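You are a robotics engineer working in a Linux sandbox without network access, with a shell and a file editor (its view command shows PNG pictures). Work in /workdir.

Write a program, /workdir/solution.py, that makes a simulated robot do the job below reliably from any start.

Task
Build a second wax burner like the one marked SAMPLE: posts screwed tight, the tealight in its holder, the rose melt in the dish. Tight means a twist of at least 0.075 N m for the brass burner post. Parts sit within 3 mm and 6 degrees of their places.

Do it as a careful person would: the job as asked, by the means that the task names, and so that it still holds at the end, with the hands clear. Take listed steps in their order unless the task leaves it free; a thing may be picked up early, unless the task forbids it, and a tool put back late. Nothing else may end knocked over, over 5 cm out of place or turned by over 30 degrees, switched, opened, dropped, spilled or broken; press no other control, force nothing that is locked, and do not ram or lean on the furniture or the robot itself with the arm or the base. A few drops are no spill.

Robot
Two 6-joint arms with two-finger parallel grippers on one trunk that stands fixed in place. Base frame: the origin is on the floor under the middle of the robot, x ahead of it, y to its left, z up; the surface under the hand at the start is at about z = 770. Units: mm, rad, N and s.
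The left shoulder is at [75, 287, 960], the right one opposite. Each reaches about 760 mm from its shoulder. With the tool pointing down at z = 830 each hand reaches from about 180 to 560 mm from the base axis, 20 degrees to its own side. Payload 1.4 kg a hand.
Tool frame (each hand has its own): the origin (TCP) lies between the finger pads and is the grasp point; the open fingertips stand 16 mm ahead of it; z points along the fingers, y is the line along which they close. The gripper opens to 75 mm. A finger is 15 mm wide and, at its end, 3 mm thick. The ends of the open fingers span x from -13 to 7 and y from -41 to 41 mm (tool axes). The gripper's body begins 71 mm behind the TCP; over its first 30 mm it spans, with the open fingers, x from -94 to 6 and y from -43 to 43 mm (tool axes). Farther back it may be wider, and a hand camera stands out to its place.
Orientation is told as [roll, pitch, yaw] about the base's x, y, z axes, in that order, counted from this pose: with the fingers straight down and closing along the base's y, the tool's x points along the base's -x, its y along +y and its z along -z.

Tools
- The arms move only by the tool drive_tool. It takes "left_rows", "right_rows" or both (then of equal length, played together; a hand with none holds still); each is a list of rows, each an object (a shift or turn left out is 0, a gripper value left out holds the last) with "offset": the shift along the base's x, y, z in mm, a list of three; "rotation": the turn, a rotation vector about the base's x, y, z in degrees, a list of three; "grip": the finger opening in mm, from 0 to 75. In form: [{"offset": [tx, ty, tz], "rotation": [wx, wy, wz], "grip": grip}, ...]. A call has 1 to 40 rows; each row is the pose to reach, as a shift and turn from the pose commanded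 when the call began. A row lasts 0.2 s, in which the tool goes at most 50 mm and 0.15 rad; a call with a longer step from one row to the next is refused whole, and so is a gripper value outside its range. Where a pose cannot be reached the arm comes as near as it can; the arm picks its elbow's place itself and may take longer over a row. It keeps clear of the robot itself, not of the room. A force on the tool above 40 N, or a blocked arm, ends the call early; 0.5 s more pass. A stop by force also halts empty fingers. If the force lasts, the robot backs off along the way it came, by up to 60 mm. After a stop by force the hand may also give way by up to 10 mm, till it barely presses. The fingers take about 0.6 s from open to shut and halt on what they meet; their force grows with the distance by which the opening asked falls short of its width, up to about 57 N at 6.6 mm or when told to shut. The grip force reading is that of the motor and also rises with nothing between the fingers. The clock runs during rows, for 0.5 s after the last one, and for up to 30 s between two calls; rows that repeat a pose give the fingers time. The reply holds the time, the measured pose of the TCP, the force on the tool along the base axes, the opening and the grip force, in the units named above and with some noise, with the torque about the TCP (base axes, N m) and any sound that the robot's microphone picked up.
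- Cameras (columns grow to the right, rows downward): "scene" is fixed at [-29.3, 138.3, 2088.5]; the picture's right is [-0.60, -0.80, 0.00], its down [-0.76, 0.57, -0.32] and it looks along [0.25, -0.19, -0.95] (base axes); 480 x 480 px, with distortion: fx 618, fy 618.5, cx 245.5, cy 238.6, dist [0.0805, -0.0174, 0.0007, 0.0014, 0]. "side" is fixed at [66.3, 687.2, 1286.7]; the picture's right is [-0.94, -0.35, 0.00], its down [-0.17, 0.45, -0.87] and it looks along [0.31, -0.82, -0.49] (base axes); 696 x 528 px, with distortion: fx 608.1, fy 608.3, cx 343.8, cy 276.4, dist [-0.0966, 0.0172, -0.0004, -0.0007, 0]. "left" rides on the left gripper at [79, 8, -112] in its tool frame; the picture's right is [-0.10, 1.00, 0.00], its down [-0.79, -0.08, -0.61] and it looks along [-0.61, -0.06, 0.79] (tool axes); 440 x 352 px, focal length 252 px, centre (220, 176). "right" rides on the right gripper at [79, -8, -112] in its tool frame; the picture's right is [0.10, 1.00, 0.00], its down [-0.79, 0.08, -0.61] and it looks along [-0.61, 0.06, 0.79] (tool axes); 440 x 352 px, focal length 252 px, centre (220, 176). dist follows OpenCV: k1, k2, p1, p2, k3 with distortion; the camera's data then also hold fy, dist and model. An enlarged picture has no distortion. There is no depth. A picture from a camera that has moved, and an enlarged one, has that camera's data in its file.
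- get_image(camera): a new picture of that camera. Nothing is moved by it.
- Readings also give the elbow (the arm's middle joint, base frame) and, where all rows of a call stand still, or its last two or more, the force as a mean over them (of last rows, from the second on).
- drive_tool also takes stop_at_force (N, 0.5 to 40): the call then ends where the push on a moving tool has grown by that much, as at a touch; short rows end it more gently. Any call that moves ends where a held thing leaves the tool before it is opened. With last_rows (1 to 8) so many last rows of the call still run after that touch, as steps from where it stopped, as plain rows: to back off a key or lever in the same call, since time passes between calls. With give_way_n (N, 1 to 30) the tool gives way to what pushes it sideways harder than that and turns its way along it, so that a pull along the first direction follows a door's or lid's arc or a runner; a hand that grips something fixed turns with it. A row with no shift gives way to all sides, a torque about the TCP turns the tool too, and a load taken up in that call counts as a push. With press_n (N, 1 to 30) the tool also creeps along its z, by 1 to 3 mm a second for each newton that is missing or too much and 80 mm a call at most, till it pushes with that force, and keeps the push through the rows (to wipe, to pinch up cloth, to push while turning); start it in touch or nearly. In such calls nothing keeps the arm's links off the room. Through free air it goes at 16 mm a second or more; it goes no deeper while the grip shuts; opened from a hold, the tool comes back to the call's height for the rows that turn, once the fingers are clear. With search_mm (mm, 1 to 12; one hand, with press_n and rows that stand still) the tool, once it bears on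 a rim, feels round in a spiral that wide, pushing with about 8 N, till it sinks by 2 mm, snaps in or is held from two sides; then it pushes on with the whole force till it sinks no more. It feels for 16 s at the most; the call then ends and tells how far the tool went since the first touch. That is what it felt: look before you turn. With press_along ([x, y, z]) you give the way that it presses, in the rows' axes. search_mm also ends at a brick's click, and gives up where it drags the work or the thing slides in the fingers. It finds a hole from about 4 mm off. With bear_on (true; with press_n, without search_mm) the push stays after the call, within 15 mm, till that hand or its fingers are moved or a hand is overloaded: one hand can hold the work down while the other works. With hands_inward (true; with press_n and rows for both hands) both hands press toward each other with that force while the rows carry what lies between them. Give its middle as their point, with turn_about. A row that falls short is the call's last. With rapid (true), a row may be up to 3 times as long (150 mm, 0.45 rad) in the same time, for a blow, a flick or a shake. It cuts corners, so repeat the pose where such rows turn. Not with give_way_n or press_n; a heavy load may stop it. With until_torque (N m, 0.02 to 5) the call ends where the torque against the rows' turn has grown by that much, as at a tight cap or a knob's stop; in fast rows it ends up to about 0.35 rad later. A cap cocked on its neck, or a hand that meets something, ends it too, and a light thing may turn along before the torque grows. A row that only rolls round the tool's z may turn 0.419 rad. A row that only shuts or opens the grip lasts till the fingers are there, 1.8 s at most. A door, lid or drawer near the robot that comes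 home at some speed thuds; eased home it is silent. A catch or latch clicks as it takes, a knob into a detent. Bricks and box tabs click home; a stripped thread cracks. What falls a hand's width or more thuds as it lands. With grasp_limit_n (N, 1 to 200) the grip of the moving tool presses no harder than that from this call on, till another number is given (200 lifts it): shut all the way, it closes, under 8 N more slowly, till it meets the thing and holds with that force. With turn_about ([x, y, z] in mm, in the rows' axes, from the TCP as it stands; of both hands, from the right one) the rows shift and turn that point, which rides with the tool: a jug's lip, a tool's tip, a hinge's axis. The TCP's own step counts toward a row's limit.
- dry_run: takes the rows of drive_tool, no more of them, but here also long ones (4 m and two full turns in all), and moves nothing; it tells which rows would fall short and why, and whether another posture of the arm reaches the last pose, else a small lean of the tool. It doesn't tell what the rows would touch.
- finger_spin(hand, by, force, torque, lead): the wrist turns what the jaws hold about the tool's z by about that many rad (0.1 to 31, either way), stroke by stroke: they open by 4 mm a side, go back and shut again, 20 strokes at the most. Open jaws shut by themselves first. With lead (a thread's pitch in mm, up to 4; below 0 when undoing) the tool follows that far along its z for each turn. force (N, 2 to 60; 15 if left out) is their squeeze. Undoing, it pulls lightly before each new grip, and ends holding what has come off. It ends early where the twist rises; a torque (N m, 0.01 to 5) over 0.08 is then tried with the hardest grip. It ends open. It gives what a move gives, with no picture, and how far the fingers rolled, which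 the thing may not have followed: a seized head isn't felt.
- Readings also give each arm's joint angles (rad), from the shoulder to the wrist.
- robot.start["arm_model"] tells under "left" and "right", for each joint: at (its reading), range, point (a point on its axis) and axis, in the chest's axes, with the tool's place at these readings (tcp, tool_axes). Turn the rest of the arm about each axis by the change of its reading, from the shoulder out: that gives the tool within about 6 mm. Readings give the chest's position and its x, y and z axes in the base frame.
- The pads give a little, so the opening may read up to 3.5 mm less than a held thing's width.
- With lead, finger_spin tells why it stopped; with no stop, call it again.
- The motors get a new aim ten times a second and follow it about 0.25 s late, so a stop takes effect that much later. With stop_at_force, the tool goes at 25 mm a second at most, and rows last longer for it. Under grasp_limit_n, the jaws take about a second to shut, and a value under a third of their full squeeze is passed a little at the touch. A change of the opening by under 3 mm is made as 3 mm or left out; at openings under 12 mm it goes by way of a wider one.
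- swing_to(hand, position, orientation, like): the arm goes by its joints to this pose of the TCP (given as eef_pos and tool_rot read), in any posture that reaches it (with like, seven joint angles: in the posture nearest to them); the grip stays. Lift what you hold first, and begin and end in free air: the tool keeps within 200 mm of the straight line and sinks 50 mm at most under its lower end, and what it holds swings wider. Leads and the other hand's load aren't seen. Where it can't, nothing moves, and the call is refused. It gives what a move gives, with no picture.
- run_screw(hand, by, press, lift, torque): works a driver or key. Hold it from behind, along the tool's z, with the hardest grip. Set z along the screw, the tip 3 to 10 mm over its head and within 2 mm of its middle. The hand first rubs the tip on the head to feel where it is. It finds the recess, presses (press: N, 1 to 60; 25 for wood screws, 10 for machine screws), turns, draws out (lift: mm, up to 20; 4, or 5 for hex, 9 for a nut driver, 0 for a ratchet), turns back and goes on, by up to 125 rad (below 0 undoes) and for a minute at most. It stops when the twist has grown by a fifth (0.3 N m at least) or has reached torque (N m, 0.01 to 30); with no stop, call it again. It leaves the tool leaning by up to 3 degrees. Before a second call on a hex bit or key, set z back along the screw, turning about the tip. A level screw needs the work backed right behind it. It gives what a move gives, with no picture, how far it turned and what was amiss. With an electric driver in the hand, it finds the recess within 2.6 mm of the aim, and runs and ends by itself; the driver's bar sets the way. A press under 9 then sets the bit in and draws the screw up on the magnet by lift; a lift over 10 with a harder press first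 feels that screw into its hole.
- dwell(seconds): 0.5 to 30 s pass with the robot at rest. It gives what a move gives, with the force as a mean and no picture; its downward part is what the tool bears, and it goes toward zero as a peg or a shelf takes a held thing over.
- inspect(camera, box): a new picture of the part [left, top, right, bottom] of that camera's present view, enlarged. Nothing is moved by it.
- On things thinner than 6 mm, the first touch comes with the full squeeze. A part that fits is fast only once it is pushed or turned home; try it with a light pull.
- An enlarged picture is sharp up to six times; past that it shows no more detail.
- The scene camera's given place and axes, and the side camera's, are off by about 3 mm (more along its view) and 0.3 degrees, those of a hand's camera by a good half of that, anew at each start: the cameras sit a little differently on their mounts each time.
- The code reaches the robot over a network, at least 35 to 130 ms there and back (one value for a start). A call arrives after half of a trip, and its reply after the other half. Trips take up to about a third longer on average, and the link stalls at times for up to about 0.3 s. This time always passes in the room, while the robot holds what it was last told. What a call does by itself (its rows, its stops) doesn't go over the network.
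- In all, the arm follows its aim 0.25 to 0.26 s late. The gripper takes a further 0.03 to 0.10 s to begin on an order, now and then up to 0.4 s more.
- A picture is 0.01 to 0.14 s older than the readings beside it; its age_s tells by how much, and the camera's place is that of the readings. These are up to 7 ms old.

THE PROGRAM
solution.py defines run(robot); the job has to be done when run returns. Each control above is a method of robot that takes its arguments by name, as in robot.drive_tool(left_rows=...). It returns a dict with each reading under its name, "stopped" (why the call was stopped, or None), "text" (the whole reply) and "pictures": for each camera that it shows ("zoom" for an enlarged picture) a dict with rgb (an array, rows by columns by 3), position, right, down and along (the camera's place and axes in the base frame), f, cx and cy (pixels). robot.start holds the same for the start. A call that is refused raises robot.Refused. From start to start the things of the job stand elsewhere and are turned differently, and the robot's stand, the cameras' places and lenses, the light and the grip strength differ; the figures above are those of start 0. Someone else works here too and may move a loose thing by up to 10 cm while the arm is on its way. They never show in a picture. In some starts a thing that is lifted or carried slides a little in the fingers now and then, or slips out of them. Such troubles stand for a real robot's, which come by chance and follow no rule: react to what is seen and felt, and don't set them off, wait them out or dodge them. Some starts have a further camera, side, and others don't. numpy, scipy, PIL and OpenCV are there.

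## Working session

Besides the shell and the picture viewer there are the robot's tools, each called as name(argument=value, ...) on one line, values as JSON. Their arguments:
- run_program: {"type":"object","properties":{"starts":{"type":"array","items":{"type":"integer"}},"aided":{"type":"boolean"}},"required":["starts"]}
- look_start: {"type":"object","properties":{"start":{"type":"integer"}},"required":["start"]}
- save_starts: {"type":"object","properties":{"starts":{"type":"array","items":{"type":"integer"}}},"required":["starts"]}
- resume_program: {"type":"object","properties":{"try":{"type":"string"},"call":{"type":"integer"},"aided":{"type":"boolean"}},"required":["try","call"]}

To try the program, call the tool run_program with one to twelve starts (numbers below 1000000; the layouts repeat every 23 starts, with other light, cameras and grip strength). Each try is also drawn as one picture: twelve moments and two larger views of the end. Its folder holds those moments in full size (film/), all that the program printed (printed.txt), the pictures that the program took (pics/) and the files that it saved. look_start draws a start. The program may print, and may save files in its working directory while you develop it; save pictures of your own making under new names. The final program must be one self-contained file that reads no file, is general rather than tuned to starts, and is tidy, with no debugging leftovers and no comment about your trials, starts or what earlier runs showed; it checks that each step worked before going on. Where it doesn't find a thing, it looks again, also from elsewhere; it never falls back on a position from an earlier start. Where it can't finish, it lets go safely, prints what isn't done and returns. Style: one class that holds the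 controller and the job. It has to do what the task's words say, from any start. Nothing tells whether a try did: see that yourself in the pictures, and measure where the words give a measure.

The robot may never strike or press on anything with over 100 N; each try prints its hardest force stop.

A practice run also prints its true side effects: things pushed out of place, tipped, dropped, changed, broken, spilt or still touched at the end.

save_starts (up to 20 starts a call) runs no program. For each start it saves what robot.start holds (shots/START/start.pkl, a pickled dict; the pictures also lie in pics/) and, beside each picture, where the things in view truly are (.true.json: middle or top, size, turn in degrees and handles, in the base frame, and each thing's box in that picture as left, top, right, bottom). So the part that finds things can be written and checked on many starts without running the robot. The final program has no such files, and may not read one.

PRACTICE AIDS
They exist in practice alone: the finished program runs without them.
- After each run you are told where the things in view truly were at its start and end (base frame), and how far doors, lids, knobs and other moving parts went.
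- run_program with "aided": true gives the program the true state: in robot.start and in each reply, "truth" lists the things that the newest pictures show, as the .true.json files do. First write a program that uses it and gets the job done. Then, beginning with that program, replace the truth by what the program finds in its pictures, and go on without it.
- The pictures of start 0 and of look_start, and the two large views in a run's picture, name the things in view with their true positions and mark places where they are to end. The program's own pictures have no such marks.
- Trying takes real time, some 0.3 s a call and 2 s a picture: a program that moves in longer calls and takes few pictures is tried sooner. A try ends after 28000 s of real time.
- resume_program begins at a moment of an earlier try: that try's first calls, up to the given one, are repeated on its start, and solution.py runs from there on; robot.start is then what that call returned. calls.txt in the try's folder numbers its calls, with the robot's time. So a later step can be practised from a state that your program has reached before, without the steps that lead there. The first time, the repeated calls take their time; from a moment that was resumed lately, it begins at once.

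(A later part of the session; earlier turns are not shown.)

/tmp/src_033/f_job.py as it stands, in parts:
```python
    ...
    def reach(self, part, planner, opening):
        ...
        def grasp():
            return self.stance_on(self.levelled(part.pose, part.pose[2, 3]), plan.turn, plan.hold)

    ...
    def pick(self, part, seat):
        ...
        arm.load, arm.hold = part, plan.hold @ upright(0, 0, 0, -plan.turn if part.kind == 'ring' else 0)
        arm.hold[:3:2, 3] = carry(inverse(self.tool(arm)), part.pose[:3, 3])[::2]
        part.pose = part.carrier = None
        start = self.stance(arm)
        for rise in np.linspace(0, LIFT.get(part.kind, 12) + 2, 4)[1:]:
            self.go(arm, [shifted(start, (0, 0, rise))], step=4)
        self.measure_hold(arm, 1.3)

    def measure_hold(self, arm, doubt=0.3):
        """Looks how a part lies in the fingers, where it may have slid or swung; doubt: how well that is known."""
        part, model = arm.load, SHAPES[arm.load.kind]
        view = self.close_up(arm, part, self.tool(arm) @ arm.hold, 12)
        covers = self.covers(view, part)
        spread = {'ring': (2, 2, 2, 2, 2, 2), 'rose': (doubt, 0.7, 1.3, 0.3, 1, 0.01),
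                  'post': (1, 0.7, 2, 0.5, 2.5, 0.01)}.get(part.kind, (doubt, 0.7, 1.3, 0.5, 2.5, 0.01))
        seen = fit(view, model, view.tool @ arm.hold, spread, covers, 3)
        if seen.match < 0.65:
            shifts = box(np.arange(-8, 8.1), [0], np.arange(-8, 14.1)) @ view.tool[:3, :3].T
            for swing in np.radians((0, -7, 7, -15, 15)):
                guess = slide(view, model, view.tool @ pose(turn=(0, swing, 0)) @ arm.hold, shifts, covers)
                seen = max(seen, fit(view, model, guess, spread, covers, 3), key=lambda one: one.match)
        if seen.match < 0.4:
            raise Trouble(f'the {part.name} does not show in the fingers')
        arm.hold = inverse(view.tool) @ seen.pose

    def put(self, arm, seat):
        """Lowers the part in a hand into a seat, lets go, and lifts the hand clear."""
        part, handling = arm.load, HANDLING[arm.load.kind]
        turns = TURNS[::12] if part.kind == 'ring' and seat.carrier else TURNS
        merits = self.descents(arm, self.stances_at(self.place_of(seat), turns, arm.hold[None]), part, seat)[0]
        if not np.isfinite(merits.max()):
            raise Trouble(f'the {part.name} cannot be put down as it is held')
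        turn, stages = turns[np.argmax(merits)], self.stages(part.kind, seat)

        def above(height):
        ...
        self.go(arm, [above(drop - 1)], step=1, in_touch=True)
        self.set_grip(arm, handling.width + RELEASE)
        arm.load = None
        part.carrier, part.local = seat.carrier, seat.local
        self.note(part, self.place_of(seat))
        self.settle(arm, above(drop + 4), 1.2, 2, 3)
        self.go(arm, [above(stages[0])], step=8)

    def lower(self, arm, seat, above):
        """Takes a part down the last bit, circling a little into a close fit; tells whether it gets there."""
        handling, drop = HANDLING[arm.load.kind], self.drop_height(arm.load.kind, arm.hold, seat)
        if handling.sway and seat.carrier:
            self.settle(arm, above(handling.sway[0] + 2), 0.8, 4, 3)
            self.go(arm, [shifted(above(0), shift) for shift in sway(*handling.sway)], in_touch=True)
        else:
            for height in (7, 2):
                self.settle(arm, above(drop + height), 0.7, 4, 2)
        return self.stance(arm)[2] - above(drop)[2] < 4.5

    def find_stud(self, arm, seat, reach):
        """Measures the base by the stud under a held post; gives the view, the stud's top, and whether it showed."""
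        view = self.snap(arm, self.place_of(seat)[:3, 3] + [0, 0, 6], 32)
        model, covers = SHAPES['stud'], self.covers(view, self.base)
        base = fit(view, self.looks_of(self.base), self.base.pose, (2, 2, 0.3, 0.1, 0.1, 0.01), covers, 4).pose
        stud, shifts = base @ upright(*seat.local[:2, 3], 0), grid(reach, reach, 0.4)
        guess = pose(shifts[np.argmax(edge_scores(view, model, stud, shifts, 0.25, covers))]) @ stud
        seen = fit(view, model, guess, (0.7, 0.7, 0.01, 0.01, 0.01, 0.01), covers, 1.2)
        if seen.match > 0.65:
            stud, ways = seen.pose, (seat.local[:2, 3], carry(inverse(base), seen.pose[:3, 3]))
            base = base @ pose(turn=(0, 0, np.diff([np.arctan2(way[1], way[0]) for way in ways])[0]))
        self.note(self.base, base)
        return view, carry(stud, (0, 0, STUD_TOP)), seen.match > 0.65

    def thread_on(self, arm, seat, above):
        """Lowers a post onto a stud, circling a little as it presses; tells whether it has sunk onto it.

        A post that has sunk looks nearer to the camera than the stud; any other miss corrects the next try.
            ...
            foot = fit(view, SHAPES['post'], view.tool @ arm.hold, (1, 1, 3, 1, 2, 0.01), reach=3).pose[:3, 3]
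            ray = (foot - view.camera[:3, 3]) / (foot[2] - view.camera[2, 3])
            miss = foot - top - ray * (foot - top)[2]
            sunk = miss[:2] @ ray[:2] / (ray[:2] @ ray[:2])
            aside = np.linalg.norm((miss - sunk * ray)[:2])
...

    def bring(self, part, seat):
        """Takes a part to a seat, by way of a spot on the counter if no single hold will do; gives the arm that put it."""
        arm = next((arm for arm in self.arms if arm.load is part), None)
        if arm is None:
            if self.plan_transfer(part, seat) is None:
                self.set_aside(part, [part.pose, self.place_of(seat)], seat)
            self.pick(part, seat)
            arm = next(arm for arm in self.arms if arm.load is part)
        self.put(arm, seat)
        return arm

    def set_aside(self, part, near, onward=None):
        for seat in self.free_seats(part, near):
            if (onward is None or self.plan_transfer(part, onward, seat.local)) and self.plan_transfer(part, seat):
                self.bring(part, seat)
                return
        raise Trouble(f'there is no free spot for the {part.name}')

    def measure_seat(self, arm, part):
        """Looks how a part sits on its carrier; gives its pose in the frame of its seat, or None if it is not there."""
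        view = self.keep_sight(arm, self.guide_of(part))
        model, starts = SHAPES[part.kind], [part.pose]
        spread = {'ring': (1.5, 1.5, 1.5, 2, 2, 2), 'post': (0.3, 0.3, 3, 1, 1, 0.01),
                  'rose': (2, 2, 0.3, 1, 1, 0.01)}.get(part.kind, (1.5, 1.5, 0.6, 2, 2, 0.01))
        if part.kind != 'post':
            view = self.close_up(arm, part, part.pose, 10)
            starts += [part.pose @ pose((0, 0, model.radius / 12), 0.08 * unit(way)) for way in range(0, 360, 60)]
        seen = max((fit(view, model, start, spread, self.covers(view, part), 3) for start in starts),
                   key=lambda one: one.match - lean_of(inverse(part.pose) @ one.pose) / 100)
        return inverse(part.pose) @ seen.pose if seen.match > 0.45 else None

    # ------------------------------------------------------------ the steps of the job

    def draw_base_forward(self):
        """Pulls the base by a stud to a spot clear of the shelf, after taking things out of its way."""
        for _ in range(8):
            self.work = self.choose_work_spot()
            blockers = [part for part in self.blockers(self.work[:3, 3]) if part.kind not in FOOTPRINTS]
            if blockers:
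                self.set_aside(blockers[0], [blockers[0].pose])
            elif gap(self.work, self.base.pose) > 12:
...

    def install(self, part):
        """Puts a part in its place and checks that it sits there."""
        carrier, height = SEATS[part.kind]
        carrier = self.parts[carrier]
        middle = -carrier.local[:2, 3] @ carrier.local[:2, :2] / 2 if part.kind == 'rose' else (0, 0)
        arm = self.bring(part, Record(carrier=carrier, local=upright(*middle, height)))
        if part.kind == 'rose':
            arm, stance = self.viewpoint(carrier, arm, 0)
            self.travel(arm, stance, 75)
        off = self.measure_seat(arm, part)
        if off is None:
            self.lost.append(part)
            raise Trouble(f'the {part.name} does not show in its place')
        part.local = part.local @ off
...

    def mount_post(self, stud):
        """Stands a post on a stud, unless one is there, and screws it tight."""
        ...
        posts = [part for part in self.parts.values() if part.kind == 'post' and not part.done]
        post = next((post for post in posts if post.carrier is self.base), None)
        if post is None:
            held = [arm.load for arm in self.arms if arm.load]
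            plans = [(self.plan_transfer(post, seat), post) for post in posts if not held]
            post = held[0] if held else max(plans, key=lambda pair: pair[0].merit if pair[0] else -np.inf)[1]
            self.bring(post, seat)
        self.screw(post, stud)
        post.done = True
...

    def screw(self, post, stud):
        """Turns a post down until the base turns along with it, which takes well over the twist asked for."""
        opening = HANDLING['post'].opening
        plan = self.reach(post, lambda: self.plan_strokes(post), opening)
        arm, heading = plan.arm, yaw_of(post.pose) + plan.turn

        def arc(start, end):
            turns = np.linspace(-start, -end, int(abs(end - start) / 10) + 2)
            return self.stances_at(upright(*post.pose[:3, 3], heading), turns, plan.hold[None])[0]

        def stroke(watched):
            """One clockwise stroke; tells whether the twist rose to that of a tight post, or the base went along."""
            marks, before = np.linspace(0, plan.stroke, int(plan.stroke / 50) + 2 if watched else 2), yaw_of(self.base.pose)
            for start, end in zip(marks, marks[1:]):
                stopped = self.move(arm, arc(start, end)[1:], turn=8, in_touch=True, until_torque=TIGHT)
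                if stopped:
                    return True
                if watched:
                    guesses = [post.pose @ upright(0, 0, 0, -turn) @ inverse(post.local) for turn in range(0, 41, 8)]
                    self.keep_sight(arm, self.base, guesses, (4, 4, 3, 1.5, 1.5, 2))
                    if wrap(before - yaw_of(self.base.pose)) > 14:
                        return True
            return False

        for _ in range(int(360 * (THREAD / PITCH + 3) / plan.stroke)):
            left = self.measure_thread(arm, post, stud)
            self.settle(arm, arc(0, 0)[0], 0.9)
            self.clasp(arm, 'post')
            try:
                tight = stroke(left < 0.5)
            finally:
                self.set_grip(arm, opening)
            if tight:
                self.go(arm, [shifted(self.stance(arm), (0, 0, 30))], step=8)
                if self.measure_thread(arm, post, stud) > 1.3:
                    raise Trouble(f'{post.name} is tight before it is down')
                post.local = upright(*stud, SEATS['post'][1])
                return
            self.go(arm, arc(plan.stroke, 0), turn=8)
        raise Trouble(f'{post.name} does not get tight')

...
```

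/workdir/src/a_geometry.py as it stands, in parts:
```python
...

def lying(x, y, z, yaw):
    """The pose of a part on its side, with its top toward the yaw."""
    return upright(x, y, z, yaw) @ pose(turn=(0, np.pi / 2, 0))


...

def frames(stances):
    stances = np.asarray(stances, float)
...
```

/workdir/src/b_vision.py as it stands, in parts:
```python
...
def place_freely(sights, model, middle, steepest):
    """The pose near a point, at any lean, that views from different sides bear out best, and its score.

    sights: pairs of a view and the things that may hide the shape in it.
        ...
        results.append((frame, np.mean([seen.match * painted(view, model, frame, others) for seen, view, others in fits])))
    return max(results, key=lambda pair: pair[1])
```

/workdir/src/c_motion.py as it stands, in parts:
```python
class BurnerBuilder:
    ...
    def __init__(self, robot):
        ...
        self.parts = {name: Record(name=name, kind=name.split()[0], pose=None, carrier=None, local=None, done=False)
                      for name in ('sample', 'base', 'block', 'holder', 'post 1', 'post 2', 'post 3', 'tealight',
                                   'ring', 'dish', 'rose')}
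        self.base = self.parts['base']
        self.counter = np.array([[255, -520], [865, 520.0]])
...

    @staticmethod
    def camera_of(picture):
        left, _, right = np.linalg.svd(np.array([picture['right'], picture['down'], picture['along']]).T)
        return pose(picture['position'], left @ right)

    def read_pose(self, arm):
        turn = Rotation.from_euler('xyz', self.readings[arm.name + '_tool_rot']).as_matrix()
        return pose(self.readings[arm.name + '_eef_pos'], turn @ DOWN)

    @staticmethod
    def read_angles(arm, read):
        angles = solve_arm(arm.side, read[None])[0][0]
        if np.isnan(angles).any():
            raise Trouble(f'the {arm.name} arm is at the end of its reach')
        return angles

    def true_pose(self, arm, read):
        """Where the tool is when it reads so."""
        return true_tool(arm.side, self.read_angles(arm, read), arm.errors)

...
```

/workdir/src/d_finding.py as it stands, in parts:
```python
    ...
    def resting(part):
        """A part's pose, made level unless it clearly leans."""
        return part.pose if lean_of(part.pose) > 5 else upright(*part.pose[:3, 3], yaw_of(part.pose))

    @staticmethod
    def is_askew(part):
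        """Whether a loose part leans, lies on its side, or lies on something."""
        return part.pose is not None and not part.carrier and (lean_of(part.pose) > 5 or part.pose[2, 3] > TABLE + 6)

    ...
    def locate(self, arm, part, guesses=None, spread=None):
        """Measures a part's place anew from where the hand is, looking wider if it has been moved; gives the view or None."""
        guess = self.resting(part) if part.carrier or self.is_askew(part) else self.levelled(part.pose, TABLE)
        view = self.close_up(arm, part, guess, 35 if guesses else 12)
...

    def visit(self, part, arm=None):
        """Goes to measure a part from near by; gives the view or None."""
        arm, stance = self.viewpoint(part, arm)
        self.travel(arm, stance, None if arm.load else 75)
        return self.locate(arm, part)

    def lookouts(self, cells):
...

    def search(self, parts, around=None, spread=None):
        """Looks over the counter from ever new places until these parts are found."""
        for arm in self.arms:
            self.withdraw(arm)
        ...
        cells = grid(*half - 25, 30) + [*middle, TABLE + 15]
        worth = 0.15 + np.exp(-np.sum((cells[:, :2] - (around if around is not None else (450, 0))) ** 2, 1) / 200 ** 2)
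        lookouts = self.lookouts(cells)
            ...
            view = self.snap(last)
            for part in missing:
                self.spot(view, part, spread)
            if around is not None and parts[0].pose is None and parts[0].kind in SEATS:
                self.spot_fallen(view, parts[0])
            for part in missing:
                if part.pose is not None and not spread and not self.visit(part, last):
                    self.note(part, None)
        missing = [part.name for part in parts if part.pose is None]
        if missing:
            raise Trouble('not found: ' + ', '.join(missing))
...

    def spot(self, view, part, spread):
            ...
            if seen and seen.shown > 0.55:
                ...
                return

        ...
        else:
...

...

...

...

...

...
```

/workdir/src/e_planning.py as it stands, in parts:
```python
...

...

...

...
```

```bash
cd /workdir/dev; cat > /tmp/e.py <<'EOF'
from sub import *
sub('a_geometry.py',
('''def lying(x, y, z, yaw):
    """The pose of a part on its side, with its top toward the yaw."""
    return upright(x, y, z, yaw) @ pose(turn=(0, np.pi / 2, 0))
''','''def lying(x, y, z, yaw, lean=90.0):
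    """The pose of a part on its side, with its top toward the yaw."""
    return upright(x, y, z, yaw) @ pose(turn=(0, np.radians(lean), 0))


def levelled(frame, z):
    return upright(*frame[:2, 3], z, yaw_of(frame))
'''),
('''def frames(stances):''','''def sighted_miss(eye, point, goal):
    """Where a point seems to lie from a goal if it is at the goal's height, and how that changes per mm of height."""
    ray = (point - eye) / (point[2] - eye[2])
    return point - goal - ray * (point - goal)[2], ray


def frames(stances):'''))
sub('d_finding.py',
('''        """A part's pose, made level unless it clearly leans."""
        return part.pose if lean_of(part.pose) > 5 else upright(*part.pose[:3, 3], yaw_of(part.pose))
''','''        """A part's pose, made to stand level or to lie flat where it nearly does."""
        frame, model, lean = part.pose, SHAPES[part.kind], lean_of(part.pose)
        if lean < 50:
            return frame if lean > 5 else levelled(frame, frame[2, 3])
        middle, yaw = carry(frame, (0, 0, model.height / 2)), np.degrees(np.arctan2(frame[1, 2], frame[0, 2]))
        if part.kind == 'post' and abs(lean - 90) < 4 and middle[2] < TABLE + model.radius + 3:
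            lean, middle[2] = 90, TABLE + model.radius
        return lying(*middle, yaw, lean) @ pose((0, 0, -model.height / 2))
'''),
('part.pose[2, 3] > TABLE + 6)','part.pose[2, 3] > TABLE + 3.5)'),
('else self.levelled(part.pose, TABLE)','else levelled(part.pose, TABLE)'),
('''    def visit(self, part, arm=None):
        """Goes to measure a part from near by; gives the view or None."""
        arm, stance = self.viewpoint(part, arm)
        self.travel(arm, stance, None if arm.load else 75)
        return self.locate(arm, part)
''','''    def visit(self, part, *wishes):
        """Takes a hand to look at a part from near by; gives its arm."""
        arm, stance = self.viewpoint(part, *wishes)
        self.travel(arm, stance, None if arm.load else 75)
        return arm
'''),
('''    def search(self, parts, around=None, spread=None):
        """Looks over the counter from ever new places until these parts are found."""
''','''    def search(self, parts, around=(450, 0), spread=None, fallen=False):
        """Looks over the counter from ever new places until these parts are found; fallen ones may lie anyhow."""
'''),
('(around if around is not None else (450, 0))','around'),
('''            for part in missing:
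                self.spot(view, part, spread)
            if around is not None and parts[0].pose is None and parts[0].kind in SEATS:
                self.spot_fallen(view, parts[0])
            for part in missing:
                if part.pose is not None and not spread and not self.visit(part, last):
                    self.note(part, None)
''','''            for part in missing:
                if part.kind != 'post':
                    self.spot(view, part, spread, 0.62 if fallen else 0)
                if fallen and part.pose is None:
                    self.spot_fallen(view, part)
            for part in missing:
                if part.pose is not None and not spread and not self.is_askew(part) and not self.locate(self.visit(part, last), part):
                    self.note(part, None)
'''),
('def spot(self, view, part, spread):','def spot(self, view, part, spread, least):'),
('''            if seen and seen.shown > 0.55:
                self.note(part, self.levelled(seen.pose, TABLE))''','''            if seen and seen.shown > 0.55 and seen.score > least:
                self.note(part, levelled(seen.pose, TABLE))'''),
('''    @staticmethod
    def levelled(frame, z):
        return upright(*frame[:2, 3], z, yaw_of(frame))

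''',''))
swap('d_finding.py','    def spot_fallen(','    # ------------------------------------------------------------ getting to know','''    def spot_fallen(self, view, part):
        """Looks in a survey picture for a part that may lie anyhow, and measures it with a second view from another side."""
        model, alikes, shifts = SHAPES[part.kind], self.look_alikes(part), self.counter_shifts(view, 5)
        if part.kind == 'post':
            guesses = [lying(0, 0, TABLE + 12, yaw) @ pose((0, 0, -48)) for yaw in range(0, 360, 15)] + [upright(0, 0, TABLE + 12)]
        else:
            guesses = [upright(0, 0, TABLE + height) for height in (0, 20, 60, 115)]
            guesses += [pose((0, 0, TABLE + model.radius / 4), 0.25 * unit(way)) for way in range(0, 360, 45)]
        found = likely_poses(without(view, alikes), model, guesses, shifts, count=1) if len(shifts) else []
        if not found:
            return
        first, part.pose = self.close_up(view.arm, part, found[0], 25), found[0]
        ray = carry(found[0], (0, 0, model.height / 2)) - view.camera[:3, 3]
        try:
            arm = self.visit(part, view.arm, 20, ray / np.linalg.norm(ray))
            depths = np.outer(np.arange(TABLE - 15, TABLE + 140, 2) - found[0][2, 3], ray / ray[2])
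            found = likely_poses(without(self.snap(arm), alikes), model, found, depths, count=1)
            if found:
                sights = [(one, self.covers(one, part)) for one in (first, self.close_up(arm, part, found[0], 25))]
                found = place_freely(sights, model, carry(found[0], (0, 0, model.height / 2)), 50 if part.kind == 'ring' else 180)
            if not found:
                self.withdraw(arm)
        finally:
            part.pose = None
        if found:
            self.note(part, found[0])

''')
swap('d_finding.py','    def get_bearings(','    def lay_out(','''    def learn_arms(self):
        rough = (12, 12, 12, 4, 4, 2)
        for arm in self.arms:
            self.find_camera_mount(arm)
        self.search([self.base], spread=rough)
        if not self.calibrate(9, rough):
            raise Trouble('the views of the base do not agree')

    def find_things(self):
        if self.parts['sample'].pose is None:
            self.search([self.parts['sample']], (650, -230))
        self.lay_out()
        self.search([part for part in self.parts.values() if part.pose is None and not part.carrier])

''')
sub('b_vision.py',
('''    """The pose near a point, at any lean, that views from different sides bear out best, and its score.
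''','''    """The poses near a point, at any lean, that views from different sides bear out; the best come first.
'''),
('''    return max(results, key=lambda pair: pair[1])''','''    return [frame for frame, score in sorted(results, key=lambda pair: -pair[1]) if score > 0.45]'''))
sub('c_motion.py',
('''                      for name in ('sample', 'base', 'block', 'holder', 'post 1', 'post 2', 'post 3', 'tealight',
                                   'ring', 'dish', 'rose')}
''','''                      for name in ('sample', 'base', 'block', 'post 1', 'post 2', 'post 3', 'dish', 'holder', 'tealight',
                                   'rose', 'ring')}
        for number, hole in enumerate(BLOCK_HOLES, 1):
            post = self.parts[f'post {number}']
            post.carrier, post.local = self.parts['block'], hole
'''))

# ---- planning
swap('e_planning.py','    @staticmethod\n    def hold_of(','    @staticmethod\n    def stances_at','''    @staticmethod
    def hold_of(kind, tilt, height, side=0, toppled=False):
        """A part's pose in the tool's frame when the hand takes it upright at heading 0."""
        tool = frames([0, 0, 0, 0, tilt, 0])
        if kind == 'post':
            pinch = (-2, 0, 13) if toppled else (0, 0, 2)
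        else:
            pinch = (0, 0, 9) if toppled else (min(4, 0.15 * tilt), 0, 15)
        tool[:3, 3] = [0, 43.7 * side, height] - tool[:3, :3] @ pinch
        return inverse(tool)

    def holds(self, kind, far=False, toppled=False):
        """The ways to hold a part, and a small cost for each."""
        heights, tilts = HANDLING[kind].heights, LYING_TILTS if toppled else HANDLING[kind].tilts + FAR_TILTS * far
        choices = list(product(tilts, heights, (1, -1) if kind == 'ring' else (0,)))
        return (np.array([self.hold_of(kind, *choice, toppled) for choice in choices]),
                np.array([0.6 * tilts.index(tilt) + heights.index(height) for tilt, height, _ in choices]))

''')
sub('e_planning.py',
('def least_room(self, arm, stances, shifts, opening, skip):','def least_room(self, arm, stances, shifts, opening, skip, slack=0):'),
('self.clearance(arm, moved[able], opening, skip))','self.clearance(arm, moved[able], opening, skip) + slack)'),
('room - np.abs(wrap(stances[..., 3] - ahead)) / 40, -np.inf)','room - np.abs(wrap(stances[..., 3] - ahead)) / 40 - np.abs(stances[..., 5]) / 8, -np.inf)'),
('"""How good stances are: roomy, facing away from the shoulder, and unlike','"""How good stances are: roomy, facing away from the shoulder, level, and unlike'),
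('LIFT.get(part.kind, 12))], opening, skip)','LIFT.get(part.kind, 16))], opening, skip)'),
('self.stances_at(self.levelled(post.pose, post.pose[2, 3]), TURNS, holds)','self.stances_at(self.resting(post), TURNS, holds)'))
swap('e_planning.py','    def descents(','    @staticmethod\n    def stages','''    def descents(self, arm, part, seat, turns, holds, slack=0):
        """For each hold and turn, the merit of the straight way down to where a part is let go."""
        stances, skip = self.stances_at(self.place_of(seat), turns, holds), {'counter', part.name, *self.names_under(seat)}
        rises = np.linspace([self.drop_height(part.kind, hold, seat) for hold in holds], self.stages(part.kind, seat)[0], 5)
        room = self.least_room(arm, stances, rises[..., None, None] * [0, 0, 1], HANDLING[part.kind].width + RELEASE, skip, slack)
        merits = self.merit(arm, stances, room)
        if 'base' in skip and part.kind in ('post', 'tealight'):
            merits += self.outlook(arm, shifted(stances, (0, 0, 25)), self.place_of(seat)[:3, 3])
        return merits

    def turn_to_put(self, arm, seat):
        """The best turn at which to put a held part in a seat; None if it cannot be put there as it is held."""
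        kind = arm.load.kind
        if seat.carrier and 180 - lean_of(arm.hold) > max(HANDLING[kind].tilts) + 6:
            return None
        turns = TURNS[::12] if kind == 'ring' and seat.carrier else np.arange(0, 360, 5)
        merits = self.descents(arm, arm.load, seat, turns, arm.hold[None], 2)[0]
        return turns[np.argmax(merits)] if np.isfinite(merits.max()) else None

    @staticmethod
    def drop_height(kind, hold, seat):
        """How far above its seat a held part has to stay so that the fingertips touch nothing."""
        tips = carry(inverse(hold), [(6, 0, 16), (-6, 0, 16)])[:, 2].min()
        return max(0, HANDLING[kind].surround + 1 - tips) if seat.carrier else 0

''')
swap('e_planning.py','    def plan_transfer(','    def blockers(','''    def plan_transfer(self, part, seat, start=None):
        """The best arm, hold, turn and approach with which to take a part and put it in its seat; None if there is none."""
        own, best = part.pose, None
        start = self.resting(part) if start is None else start
        if lean_of(start) > 50 and seat.carrier:
            return None
        holds, costs = self.holds(part.kind, not seat.carrier, lean_of(start) > 50)
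        costs += [20 * self.drop_height(part.kind, hold, part) for hold in holds]
        part.pose, picks = start, self.stances_at(start, TURNS, holds)
        for arm in self.arms:
            put = self.descents(arm, part, seat, TURNS, holds)
            if part.kind == 'ring' and seat.carrier:
                put = np.tile(put.reshape(len(holds), 3, -1).max(1), 3)
            else:
                put = put.max(1, keepdims=True)
            if np.isfinite(put.max()):
                pick, ways = self.approaches(arm, picks, HANDLING[part.kind].opening, part)
                merits = pick + put - costs[:, None]
                hold, turn = np.unravel_index(np.argmax(merits), merits.shape)
                if merits[hold, turn] > (best.merit if best else -np.inf):
                    best = Record(arm=arm, hold=holds[hold], turn=TURNS[turn], way=ways[hold, turn], merit=merits[hold, turn])
        part.pose = own
        return best

    def free_seats(self, part, near, toppled=False):
        """Seats on the bare counter, away from all things and from the base's way; the nearest to some poses first."""
        model = SHAPES[part.kind]
        radius = max(model.radius, toppled * model.height / 2)
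        low, high = self.counter[0] + radius + 25, self.counter[1] - [190, 120]
        spots = grid(*(high - low) / 2 - 10, 20) + [*(low + high) / 2, TABLE + 5]
        way = [prism(pose(place), TABLE + 100, 90) for place in np.linspace(self.base.pose[:3, 3], self.work[:3, 3], 9)]
        spots = spots[distances(np.c_[spots, np.full(len(spots), radius)][:, None], self.obstacles({'counter', part.name}) + way) > 45]
        chosen = []
        for spot in sorted(spots, key=lambda spot: sum(np.sum((spot - frame[:3, 3]) ** 2) for frame in near)):
            if all(np.linalg.norm(spot - other) > 45 for other in chosen):
                chosen.append(spot)
        if toppled:
            places = [lying(x, y, TABLE + model.radius, yaw) @ pose((0, 0, -model.height / 2))
                      for x, y, _ in chosen[:8] for yaw in (90, -90, 45, -45)]
        else:
            places = [upright(x, y) for x, y, _ in chosen[:14]]
        return [Record(carrier=None, local=place) for place in places]

    def plan_stop(self, part, near, onward=None):
        """A seat on the counter to which a part can be taken, and from which it can be taken on to another seat, if any.

        A toppled part that cannot be stood up as it lies is first laid down another way round.
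        """
        seats = [seat for seat in self.free_seats(part, near)]
        for seat in seats:
            if self.plan_transfer(part, seat) and (onward is None or self.plan_transfer(part, onward, seat.local)):
                return seat
        for seat in self.free_seats(part, near, True) if seats and lean_of(part.pose) > 50 else ():
            if self.plan_transfer(part, seat) and any(self.plan_transfer(part, other, seat.local) for other in seats[:3]):
                return seat
        raise Trouble(f'there is no free spot for the {part.name}')

''')
sub('e_planning.py',('seats = [seat for seat in self.free_seats(part, near)]','seats = self.free_seats(part, near)'))
EOF
PYTHONPATH=. python3 /tmp/e.py; cat plantest.py; cat hook.py; cat mock.py | head -60
```

```text
from data import *
import mock,time
from reach2 import things
def setup(n):
    j=BurnerBuilder(mock.Robot(n)); T=things(n)
    for t in T:
        for k,nm in NAMES.items():
            if t['name']==nm and k!='post': j.parts[k].pose=upright(*t['centre'][:2],770,t['yaw']+(90 if k in('base','ring','sample') else 0))
    miss=[n for n,p in j.parts.items() if p.pose is None and p.kind!='post']
    for i,h in enumerate(BLOCK_HOLES,1): p=j.parts[f'post {i}']; p.carrier,p.local=j.parts['block'],h
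    j.find_camera_mount=lambda a:None; j.search=lambda *a,**k:None; j.calibrate=lambda *a:True
    if miss: return j,miss
    j.note(j.parts['block'],j.parts['block'].pose); j.get_bearings(); return j,miss
if __name__=='__main__':
  for n in map(int,sys.argv[1:]):
    t0=time.time(); j,miss=setup(n)
    if miss: print(n,'missing',miss); continue
    j.work=j.choose_work_spot(); B=j.blockers(j.work[:3,3]); out=f'{n:2d} {j.base.pose[:2,3].astype(int)}>{j.work[:2,3].astype(int)} '
    def tr(p,seat,tag=''):
        global out
        pl=j.plan_transfer(p,seat)
        if pl is None: out+=f'{p.name}:NONE '; return False
        s=j.stance_on(p.pose,pl.turn,pl.hold); out+=f'{tag}{p.name[:2]}:{pl.arm.name[0]}{s[4]:.0f}/{pl.merit:.0f} '
        p.carrier,p.local=seat.carrier,seat.local; j.note(p,j.place_of(seat)); return True
    j.bring=lambda p,s: tr(p,s,'~')
    try:
        for p in B:
            if p.kind in FOOTPRINTS: out+=f'[{p.name} blocks] '
            else: j.set_aside(p,[p.pose])
        sh=(j.work-j.base.pose)[:3,3]
        if np.linalg.norm(sh)>10: pl=j.plan_drag(sh); out+=f'drag:{pl.arm.name[0]}/{pl.merit:.0f} '; j.note(j.base,pose(sh)@j.base.pose)
        def inst(name):
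            p=j.parts[name]; seat=Record(carrier=j.parts[SEATS[name][0]],local=upright(0,0,SEATS[name][1]))
            if j.plan_transfer(p,seat) is None: j.set_aside(p,[p.pose,j.place_of(seat)],seat)
            tr(p,seat)
        inst('holder')
        for stud in STUDS:
            seat=Record(carrier=j.base,local=upright(*stud,20)); posts=j.riders(j.parts['block'])
            p=max([(j.plan_transfer(p,seat),p) for p in posts],key=lambda a:a[0].merit if a[0] else -99)[1]
            if tr(p,seat): pl=j.plan_strokes(p); out+=f'({pl.arm.name[0]}{pl.stroke}) '
        for name in('tealight','ring','dish','rose'): inst(name)
    except Trouble as e: out+=str(e)
    print(out,'%.0fs'%(time.time()-t0),flush=True)

import builtins, pickle, os, sys, traceback
sys.path.append('/workdir/dev')
np.set_printoptions(precision=2, suppress=True, linewidth=170)
def say(*a):
    with open('log.txt', 'a') as f: builtins.print(*a, file=f)
START = int(os.getcwd().split('start')[-1]) if 'start' in os.getcwd() else int(os.environ.get('START', 0))
class Spy:
    """keeps every picture with the truth beside it"""
    def __init__(s, robot): s.robot = robot; s.start = robot.start; s.shots = []; s.moves = []; s.tag = ''; s.job = None; s.calls = 0; s.truth = robot.start.get('truth')
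    def __getattr__(s, name):
        f = getattr(s.robot, name)
        if name == 'Refused': return f
        def call(**k):
            r = f(**k); s.calls += 1
            if name == 'drive_tool': s.moves.append((s.calls, k, {a: b for a, b in r.items() if a != 'pictures'}))
            if name in ('get_image', 'inspect'):
                arm = [a for a in s.job.arms if a.name == k['camera']]; s.truth = r.get('truth')
                s.shots.append(dict(call=s.calls, cam=k['camera'], tag=s.tag, pic=list(r['pictures'].values())[0], truth=r.get('truth'),
                    arm=arm and Record(**{**vars(arm[0]), 'load': arm[0].load and arm[0].load.name, 'woods': list(arm[0].woods)}), parts={n: Record(**{**vars(p), 'carrier': p.carrier and p.carrier.name}) for n, p in s.job.parts.items()}))
            return r
        return call
    def save(s): pickle.dump(s.moves, open('moves.pkl', 'wb')); pickle.dump(s.shots, open('shots.pkl', 'wb'))
"""kinematic stand-in for the robot, to catch crashes offline"""
import sys,os,pickle,numpy as np,runpy,time
from scipy.spatial.transform import Rotation as Ro
from core import *
class Robot:
    class Refused(Exception): pass
    def __init__(s,n):
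        s.start=pickle.load(open(f'/workdir/shots/{n%23}/start.pkl','rb')); s.r={k:v for k,v in s.start.items() if k!='pictures'}
        s.T={h:read_pose(s.r,h) for h in('left','right')}; s.M={h:inv(s.T[h])@cam_pose(s.start['pictures'][h]) for h in s.T}; s.t=0;s.n=0
    def drive_tool(s,left_rows=None,right_rows=None,**k):
        h='left' if left_rows else 'right'; rows=left_rows or right_rows; A=s.T[h]; last=A; assert len(rows)<=40
        for w in rows:
            B=pose(A[:3,3]+w.get('offset',[0,0,0]),rot(np.radians(w.get('rotation',[0,0,0])))@A[:3,:3])
            assert np.linalg.norm(B[:3,3]-last[:3,3])<=50 and np.linalg.norm(rotvec(B[:3,:3]@last[:3,:3].T))<=.15; last=B
            if 'grip' in w: s.r[h+'_opening']=w['grip']
        s.T[h]=last; s.t+=.2*len(rows)+.6; s.n+=1
        s.r[h+'_eef_pos']=last[:3,3]; s.r[h+'_tool_rot']=Ro.from_matrix(last[:3,:3]@DOWN).as_euler('xyz'); s.r['stopped']=None; s.r['clock']=s.t
        return dict(s.r)
    def get_image(s,camera):
        p=dict(s.start['pictures'][camera]); C=s.T[camera]@s.M[camera]; p.update(position=C[:3,3],right=C[:3,0],down=C[:3,1],along=C[:3,2]); return dict(pictures={camera:p},truth=[])
    def inspect(s,camera,box):
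        assert min(box)>=0 and box[2]<=440 and box[3]<=352
        return dict(pictures={'zoom':s.get_image(camera)['pictures'][camera]},truth=[])
if __name__=='__main__':
    os.makedirs('/tmp/mock',exist_ok=True); os.chdir('/tmp/mock')
    for n in map(int,sys.argv[1:]):
        os.environ['START']=str(n); open('log.txt','w'); r=Robot(n); t=time.time(); runpy.run_path('/workdir/solution.py')['run'](r); sys.stdout.write(f'{n} robot {r.t:.0f}s calls {r.n} cpu {time.time()-t:.1f}\n')
```

```bash
cd /workdir/dev; cat > /tmp/e.py <<'EOF'
from sub import *
sub('f_job.py',
('self.stance_on(self.levelled(part.pose, part.pose[2, 3]), plan.turn, plan.hold)','self.stance_on(self.resting(part), plan.turn, plan.hold)'),
('''        arm.hold[:3:2, 3] = carry(inverse(self.tool(arm)), part.pose[:3, 3])[::2]
''','''        arm.hold[:3:2, 3] = carry(inverse(self.tool(arm)), self.resting(part)[:3, 3])[::2]
'''),
('LIFT.get(part.kind, 12) + 2, 4)','LIFT.get(part.kind, 16) + 2, 4)'),
('''        self.measure_hold(arm, 1.3)
''','''        self.measure_hold(arm, 1.3)
        return arm
'''))
swap('f_job.py','    def measure_hold(','    def put(','''    def measure_hold(self, arm, doubt=0.3):
        """Looks how a part lies in the fingers, where it may have slid or swung; doubt: how well that is known."""
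        part, model = arm.load, SHAPES[arm.load.kind]
        view = self.close_up(arm, part, self.tool(arm) @ arm.hold, 14)
        covers = self.covers(view, part)
        spread = {'ring': (2, 2, 2, 2, 2, 2), 'rose': (doubt, 0.7, 1.3, 0.3, 1, 0.01),
                  'post': (1, 0.7, 2, 0.5, 2.5, 0.01)}.get(part.kind, (doubt, 0.7, 1.3, 0.5, 2.5, 0.01))

        def judged(guess, bonus=0.0):
            seen = fit(view, model, guess, spread, covers, 3)
            return seen.match * painted(view, model, seen.pose, covers) + bonus, seen.pose

        results = [judged(view.tool @ arm.hold, 0.03)]
        if results[0][0] < 0.65 or part.kind == 'post':
            forward = np.cross(view.tool[:3, 1], (0, 0, 1))
            shifts = np.array([along * forward + [0, 0, rise] for along in range(-6, 7) for rise in range(-26, 7)])
            results += [judged(slide(view, model, view.tool @ pose(turn=(0, swing, 0)) @ arm.hold, shifts, covers))
                        for swing in np.radians((0, -7, 7, -15, 15))]
        score, frame = max(results, key=lambda pair: pair[0])
        if score < 0.35:
            raise Trouble(f'the {part.name} does not show in the fingers')
        arm.hold = inverse(view.tool) @ frame

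''')
sub('f_job.py',
('''        part, handling = arm.load, HANDLING[arm.load.kind]
        turns = TURNS[::12] if part.kind == 'ring' and seat.carrier else TURNS
        merits = self.descents(arm, self.stances_at(self.place_of(seat), turns, arm.hold[None]), part, seat)[0]
        if not np.isfinite(merits.max()):
            raise Trouble(f'the {part.name} cannot be put down as it is held')
        turn, stages = turns[np.argmax(merits)], self.stages(part.kind, seat)
''','''        part, turn, stages = arm.load, self.turn_to_put(arm, seat), self.stages(arm.load.kind, seat)
        if turn is None:
            raise Trouble(f'the {part.name} cannot be put down as it is held')
'''),
('self.set_grip(arm, handling.width + RELEASE)','self.set_grip(arm, HANDLING[part.kind].width + RELEASE)'),
('''            ray = (foot - view.camera[:3, 3]) / (foot[2] - view.camera[2, 3])
            miss = foot - top - ray * (foot - top)[2]
''','''            miss, ray = sighted_miss(view.camera[:3, 3], foot, top)
'''))
swap('f_job.py','    def lower(','    def find_stud(','''    def lower(self, arm, seat, above):
        """Takes a part down the last bit; tells whether it gets there.

        Into a close fit it circles and presses, which pushes the hand a little away from its shoulder. A part that
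        is then seen to ride on the rim is lifted, and its miss corrects the next try.
        """
        part, circling = arm.load, HANDLING[arm.load.kind].sway
        drop = self.drop_height(part.kind, arm.hold, seat)
        if not (circling and seat.carrier):
            for height in (7, 2):
                self.settle(arm, above(drop + height), 0.7, 4, 2)
            return self.stance(arm)[2] - above(drop)[2] < 4.5
        correction = -1.3 * unit(np.degrees(self.read_angles(arm, self.read_pose(arm))[0]))
        for _ in range(5):
            self.settle(arm, shifted(above(circling[0] + 2), correction), 0.8, 4, 3)
            self.go(arm, [shifted(above(0), correction + shift) for shift in sway(*circling)], in_touch=True)
            view = self.keep_sight(arm, self.guide_of(seat))
            spread = (2, 2, 2, 2, 2, 2 if part.kind == 'ring' else 0.01)
            foot = fit(view, SHAPES[part.kind], view.tool @ arm.hold, spread, self.covers(view, part), 3).pose[:3, 3]
            goal = self.place_of(seat)[:3, 3]
            miss, ray = sighted_miss(view.camera[:3, 3], foot, goal)
            if np.linalg.norm(miss) < 2.2 and np.linalg.norm(foot - goal) < 3:
                return True
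            miss = (miss + ray * max(3, (foot - goal)[2])) * [1, 1, 0]
            correction -= 0.7 * miss * min(1, 3 / np.linalg.norm(miss))
        return False

''')
swap('f_job.py','    def bring(','    # ------------------------------------------------------------ the steps','''    def bring(self, part, seat):
        """Takes a part to a seat, by way of spots on the counter if no single hold will do; gives the arm that put it."""
        for arm in self.arms:
            if arm.load is part and self.turn_to_put(arm, seat) is not None:
                break
            self.set_down(arm)
        else:
            for _ in range(2):
                if self.plan_transfer(part, seat) is None:
                    self.set_aside(part, [part.pose, self.place_of(seat)], seat)
            arm = self.pick(part, seat)
        self.put(arm, seat)
        return arm

    def set_aside(self, part, near, onward=None):
        seat = self.plan_stop(part, near, onward)
        self.put(self.pick(part, seat), seat)

    def set_down(self, arm):
        """Puts what a hand holds, if anything, on the bare counter."""
        if arm.load:
            near = [self.tool(arm)]
            for seat in self.free_seats(arm.load, near) + self.free_seats(arm.load, near, True):
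                if self.turn_to_put(arm, seat) is not None:
                    return self.put(arm, seat)
            raise Trouble(f'there is no free spot for the {arm.load.name}')

    def attach(self, part, seat):
        part.carrier, part.local = seat.carrier, seat.local
        self.note(part, self.place_of(seat))

    def is_near(self, part, seat):
        """Whether a part that counts as loose has been seen in or next to a seat."""
        if part.pose is None or part.carrier:
            return False
        middles = [carry(frame, (0, 0, SHAPES[part.kind].height / 2)) for frame in (part.pose, self.place_of(seat))]
        return np.linalg.norm(middles[0] - middles[1]) < 7 and lean_of(part.pose) < (30 if part.kind == 'rose' else 8)

    def measure_seat(self, arm, part):
        """Looks how a part sits on its carrier; gives its pose in the frame of its seat, or None if it is not there."""
        view = self.keep_sight(arm, self.guide_of(part))
        model, starts = SHAPES[part.kind], [part.pose]
        spread = {'ring': (1.5, 1.5, 1.5, 2, 2, 2), 'post': (0.3, 0.3, 3, 1, 1, 0.01),
                  'rose': (2, 2, 0.3, 1, 1, 0.01)}.get(part.kind, (1.5, 1.5, 0.6, 2, 2, 0.01))
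        if part.kind != 'post':
            view = self.close_up(arm, part, part.pose, 10)
        if part.kind not in ('post', 'rose'):
            starts += [part.pose @ pose((0, 0, model.radius / 12), 0.08 * unit(way)) for way in range(0, 360, 60)]
        seen = max((fit(view, model, start, spread, self.covers(view, part), 3) for start in starts),
                   key=lambda one: one.match - lean_of(inverse(part.pose) @ one.pose) / 100)
        return inverse(part.pose) @ seen.pose if seen.match > 0.45 else None

    def sits(self, part, seat, arm=None):
        """Looks whether a part sits in a seat, with the hand that has put it there, if any; if not, it counts as loose."""
        before, middle = part.pose, np.array([0, 0, SHAPES[part.kind].height / 2])
        self.attach(part, seat)
        try:
            if arm is None or part.kind == 'rose':
                arm = self.visit(seat.carrier, arm, 0 if part.kind == 'rose' else 20)
            off = self.measure_seat(arm, part)
        finally:
            part.carrier, part.pose = None, before
        if off is None or np.linalg.norm((carry(off, middle) - middle) / [2.6, 2.6, 2.2]) > 1 or lean_of(off) > 3.5:
            return False
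        self.attach(part, Record(carrier=seat.carrier, local=levelled(seat.local @ off, seat.local[2, 3])))
        return True

''')
sub('f_job.py',
('''        part.carrier, part.local = seat.carrier, seat.local
        self.note(part, self.place_of(seat))
        self.settle(arm, above(drop + 4)''','''        self.attach(part, seat)
        self.settle(arm, above(drop + 4)'''),
('''        for _ in range(8):
            self.work = self.choose_work_spot()
''','''        for arm in self.arms:
            self.set_down(arm)
        for _ in range(8):
            self.work = self.choose_work_spot()
'''))
swap('f_job.py','    def install(','    def mount_post(','''    def install(self, part):
        """Puts a part in its place, unless it is there, and checks that it sits."""
        carrier, height = SEATS[part.kind]
        carrier = self.parts[carrier]
        middle = -carrier.local[:2, 3] @ carrier.local[:2, :2] / 2 if part.kind == 'rose' else (0, 0)
        seat, part.carrier = Record(carrier=carrier, local=upright(*middle, height)), None
        if self.is_near(part, seat) and self.sits(part, seat):
            return
        if not self.sits(part, seat, self.bring(part, seat)):
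            self.lost.append(part)
            raise Trouble(f'the {part.name} does not sit right')

''')
sub('f_job.py',
('''        post = next((post for post in posts if post.carrier is self.base), None)
        if post is None:
            held = [arm.load for arm in self.arms if arm.load]
            plans = [(self.plan_transfer(post, seat), post) for post in posts if not held]
            post = held[0] if held else max(plans, key=lambda pair: pair[0].merit if pair[0] else -np.inf)[1]
            self.bring(post, seat)
''','''        post = next((post for post in posts if post.carrier is not self.parts['block']), None)
        if post is None:
            plans = [(self.plan_transfer(post, seat), post) for post in posts]
            post = max(plans, key=lambda pair: pair[0].merit if pair[0] else -np.inf)[1]
        if self.is_near(post, seat):
            self.attach(post, seat)
        if post.carrier is not self.base:
            self.bring(post, seat)
'''))
swap('f_job.py','    def screw(',None,'''    def screw(self, post, stud):
        """Turns a post down until it is tight.

        It is tight when the twist stops two strokes running, or when the heavy base turns along with it.
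        Both take well over the twist asked for.
        """
        opening = HANDLING['post'].opening
        plan = self.reach(post, lambda: self.plan_strokes(post), opening)
        arm, heading, stops = plan.arm, yaw_of(post.pose) + plan.turn, 0

        def arc(start, end):
            turns = np.linspace(-start, -end, int(abs(end - start) / 10) + 2)
            return self.stances_at(upright(*post.pose[:3, 3], heading), turns, plan.hold[None])[0]

        def stroke(watched):
            """One clockwise stroke; tells whether the twist has stopped it, and how far the base went along."""
            marks, before = np.linspace(0, plan.stroke, int(plan.stroke / 50) + 2 if watched else 2), yaw_of(self.base.pose)
            for start, end in zip(marks, marks[1:]):
                stopped = self.move(arm, arc(start, end)[1:], turn=8, in_touch=True, until_torque=TIGHT)
                if stopped and 'torque' not in stopped:
                    raise Trouble(f'the {arm.name} arm was stopped: {stopped}')
                guesses = [post.pose @ upright(0, 0, 0, -turn) @ inverse(post.local) for turn in range(0, 41, 8)]
                shown = (watched or stopped) and self.locate(arm, self.base, guesses, (4, 4, 3, 1.5, 1.5, 2))
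                along = wrap(before - yaw_of(self.base.pose))
                if stopped or not shown or along > 14:
                    break
            return bool(stopped), along

        for _ in range(int(360 * (THREAD / PITCH + 3) / plan.stroke)):
            left = self.measure_thread(arm, post, stud)
            self.settle(arm, arc(0, 0)[0], 0.9)
            self.clasp(arm, 'post')
            try:
                stopped, along = stroke(left < 0.5 or stops)
            finally:
                self.set_grip(arm, opening)
            stops = stops + 1 if stopped else 0
            if stops == 2 or along > (5 if stopped else 14):
                self.go(arm, [shifted(self.stance(arm), (0, 0, 30))], step=8)
                if self.measure_thread(arm, post, stud) > 1.3:
                    raise Trouble(f'{post.name} is tight before it is down')
                post.local = upright(*stud, SEATS['post'][1])
                return
            self.go(arm, arc(wrap(arc(0, 0)[0, 3] - self.stance(arm)[3]), 0), turn=8)
        raise Trouble(f'{post.name} does not get tight')

    def inspect_work(self):
        """Looks from the side whether all that lies loose in the burner is still there."""
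        arm = self.visit(self.base, None, 40)
        for name in ('tealight', 'dish', 'rose'):
            if self.measure_seat(arm, self.parts[name]) is None:
                raise Trouble(f'the {name} does not show in its place')

    def retire(self, arm):
        self.set_down(arm)
        self.park(arm)

    # ------------------------------------------------------------ the whole job

    def persist(self, step, *arguments):
        """Does a step; after trouble it takes stock and tries again in another way."""
        self.setbacks = []
        for remaining in range(5, -1, -1):
            try:
                self.take_stock()
                return step(*arguments)
            except (Trouble, self.robot.Refused):
                if not remaining:
                    raise
                if self.busy:
                    self.setbacks.append((self.busy, self.stance(self.busy)))

    def take_stock(self):
        """Notes what has left the fingers, and looks for all that is lost."""
        for arm in self.arms:
            part, arm.opening = arm.load, self.readings[arm.name + '_opening']
            if part and arm.opening < HANDLING[part.kind].width - 6:
                part.pose, arm.load = levelled(self.tool(arm) @ arm.hold, TABLE), None
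                self.lost.append(part)
                self.set_grip(arm, HANDLING[part.kind].width + RELEASE)
        while self.lost:
            part = self.lost[0]
            last, part.carrier = part.pose, None
            try:
                self.search([part], last[:2, 3], fallen=part.kind in SEATS)
            finally:
                self.note(part, last if part.pose is None else part.pose)
            self.lost.pop(0)

    def build(self):
        steps = [('measuring the arms', self.learn_arms), ('finding the parts', self.find_things),
                 ('making room for the work', self.draw_base_forward),
                 ('measuring the arms at the work', self.calibrate, 8, (4, 4, 4, 1, 1, 2)),
                 ('the holder', self.install, self.parts['holder']),
                 *[(f'post {number}', self.mount_post, stud) for number, stud in enumerate(STUDS, 1)],
                 *[(f'the {name}', self.install, self.parts[name]) for name in ('tealight', 'ring', 'dish', 'rose')],
                 ('the last check', self.inspect_work)]
        try:
            while steps:
                self.persist(*steps[0][1:])
                steps.pop(0)
            print('The wax burner is built.')
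        except Exception as trouble:
            print(f'Stopped: {trouble}. Not done:', ', '.join(step[0] for step in steps))
        self.lost = []
        for arm in self.arms:
            try:
                self.persist(self.retire, arm)
            except Exception as trouble:
                print(f'The {arm.name} hand is not clear: {trouble}.')


def run(robot):
    BurnerBuilder(robot).build()
''')
EOF
PYTHONPATH=. python3 /tmp/e.py; ./mk job; grep -n "self.levelled" ../src/*; python3 -m pyflakes main.py 2>/dev/null | head; ls ../runs | tail -15
```

```text
2005 solution.py
030_start4
030_start6
031_start22
032_start22
033_start230
033_start231
033_start232
033_start235
033_start238
033_start239
033_start240
033_start241
033_start243
033_start244
033_start245
```

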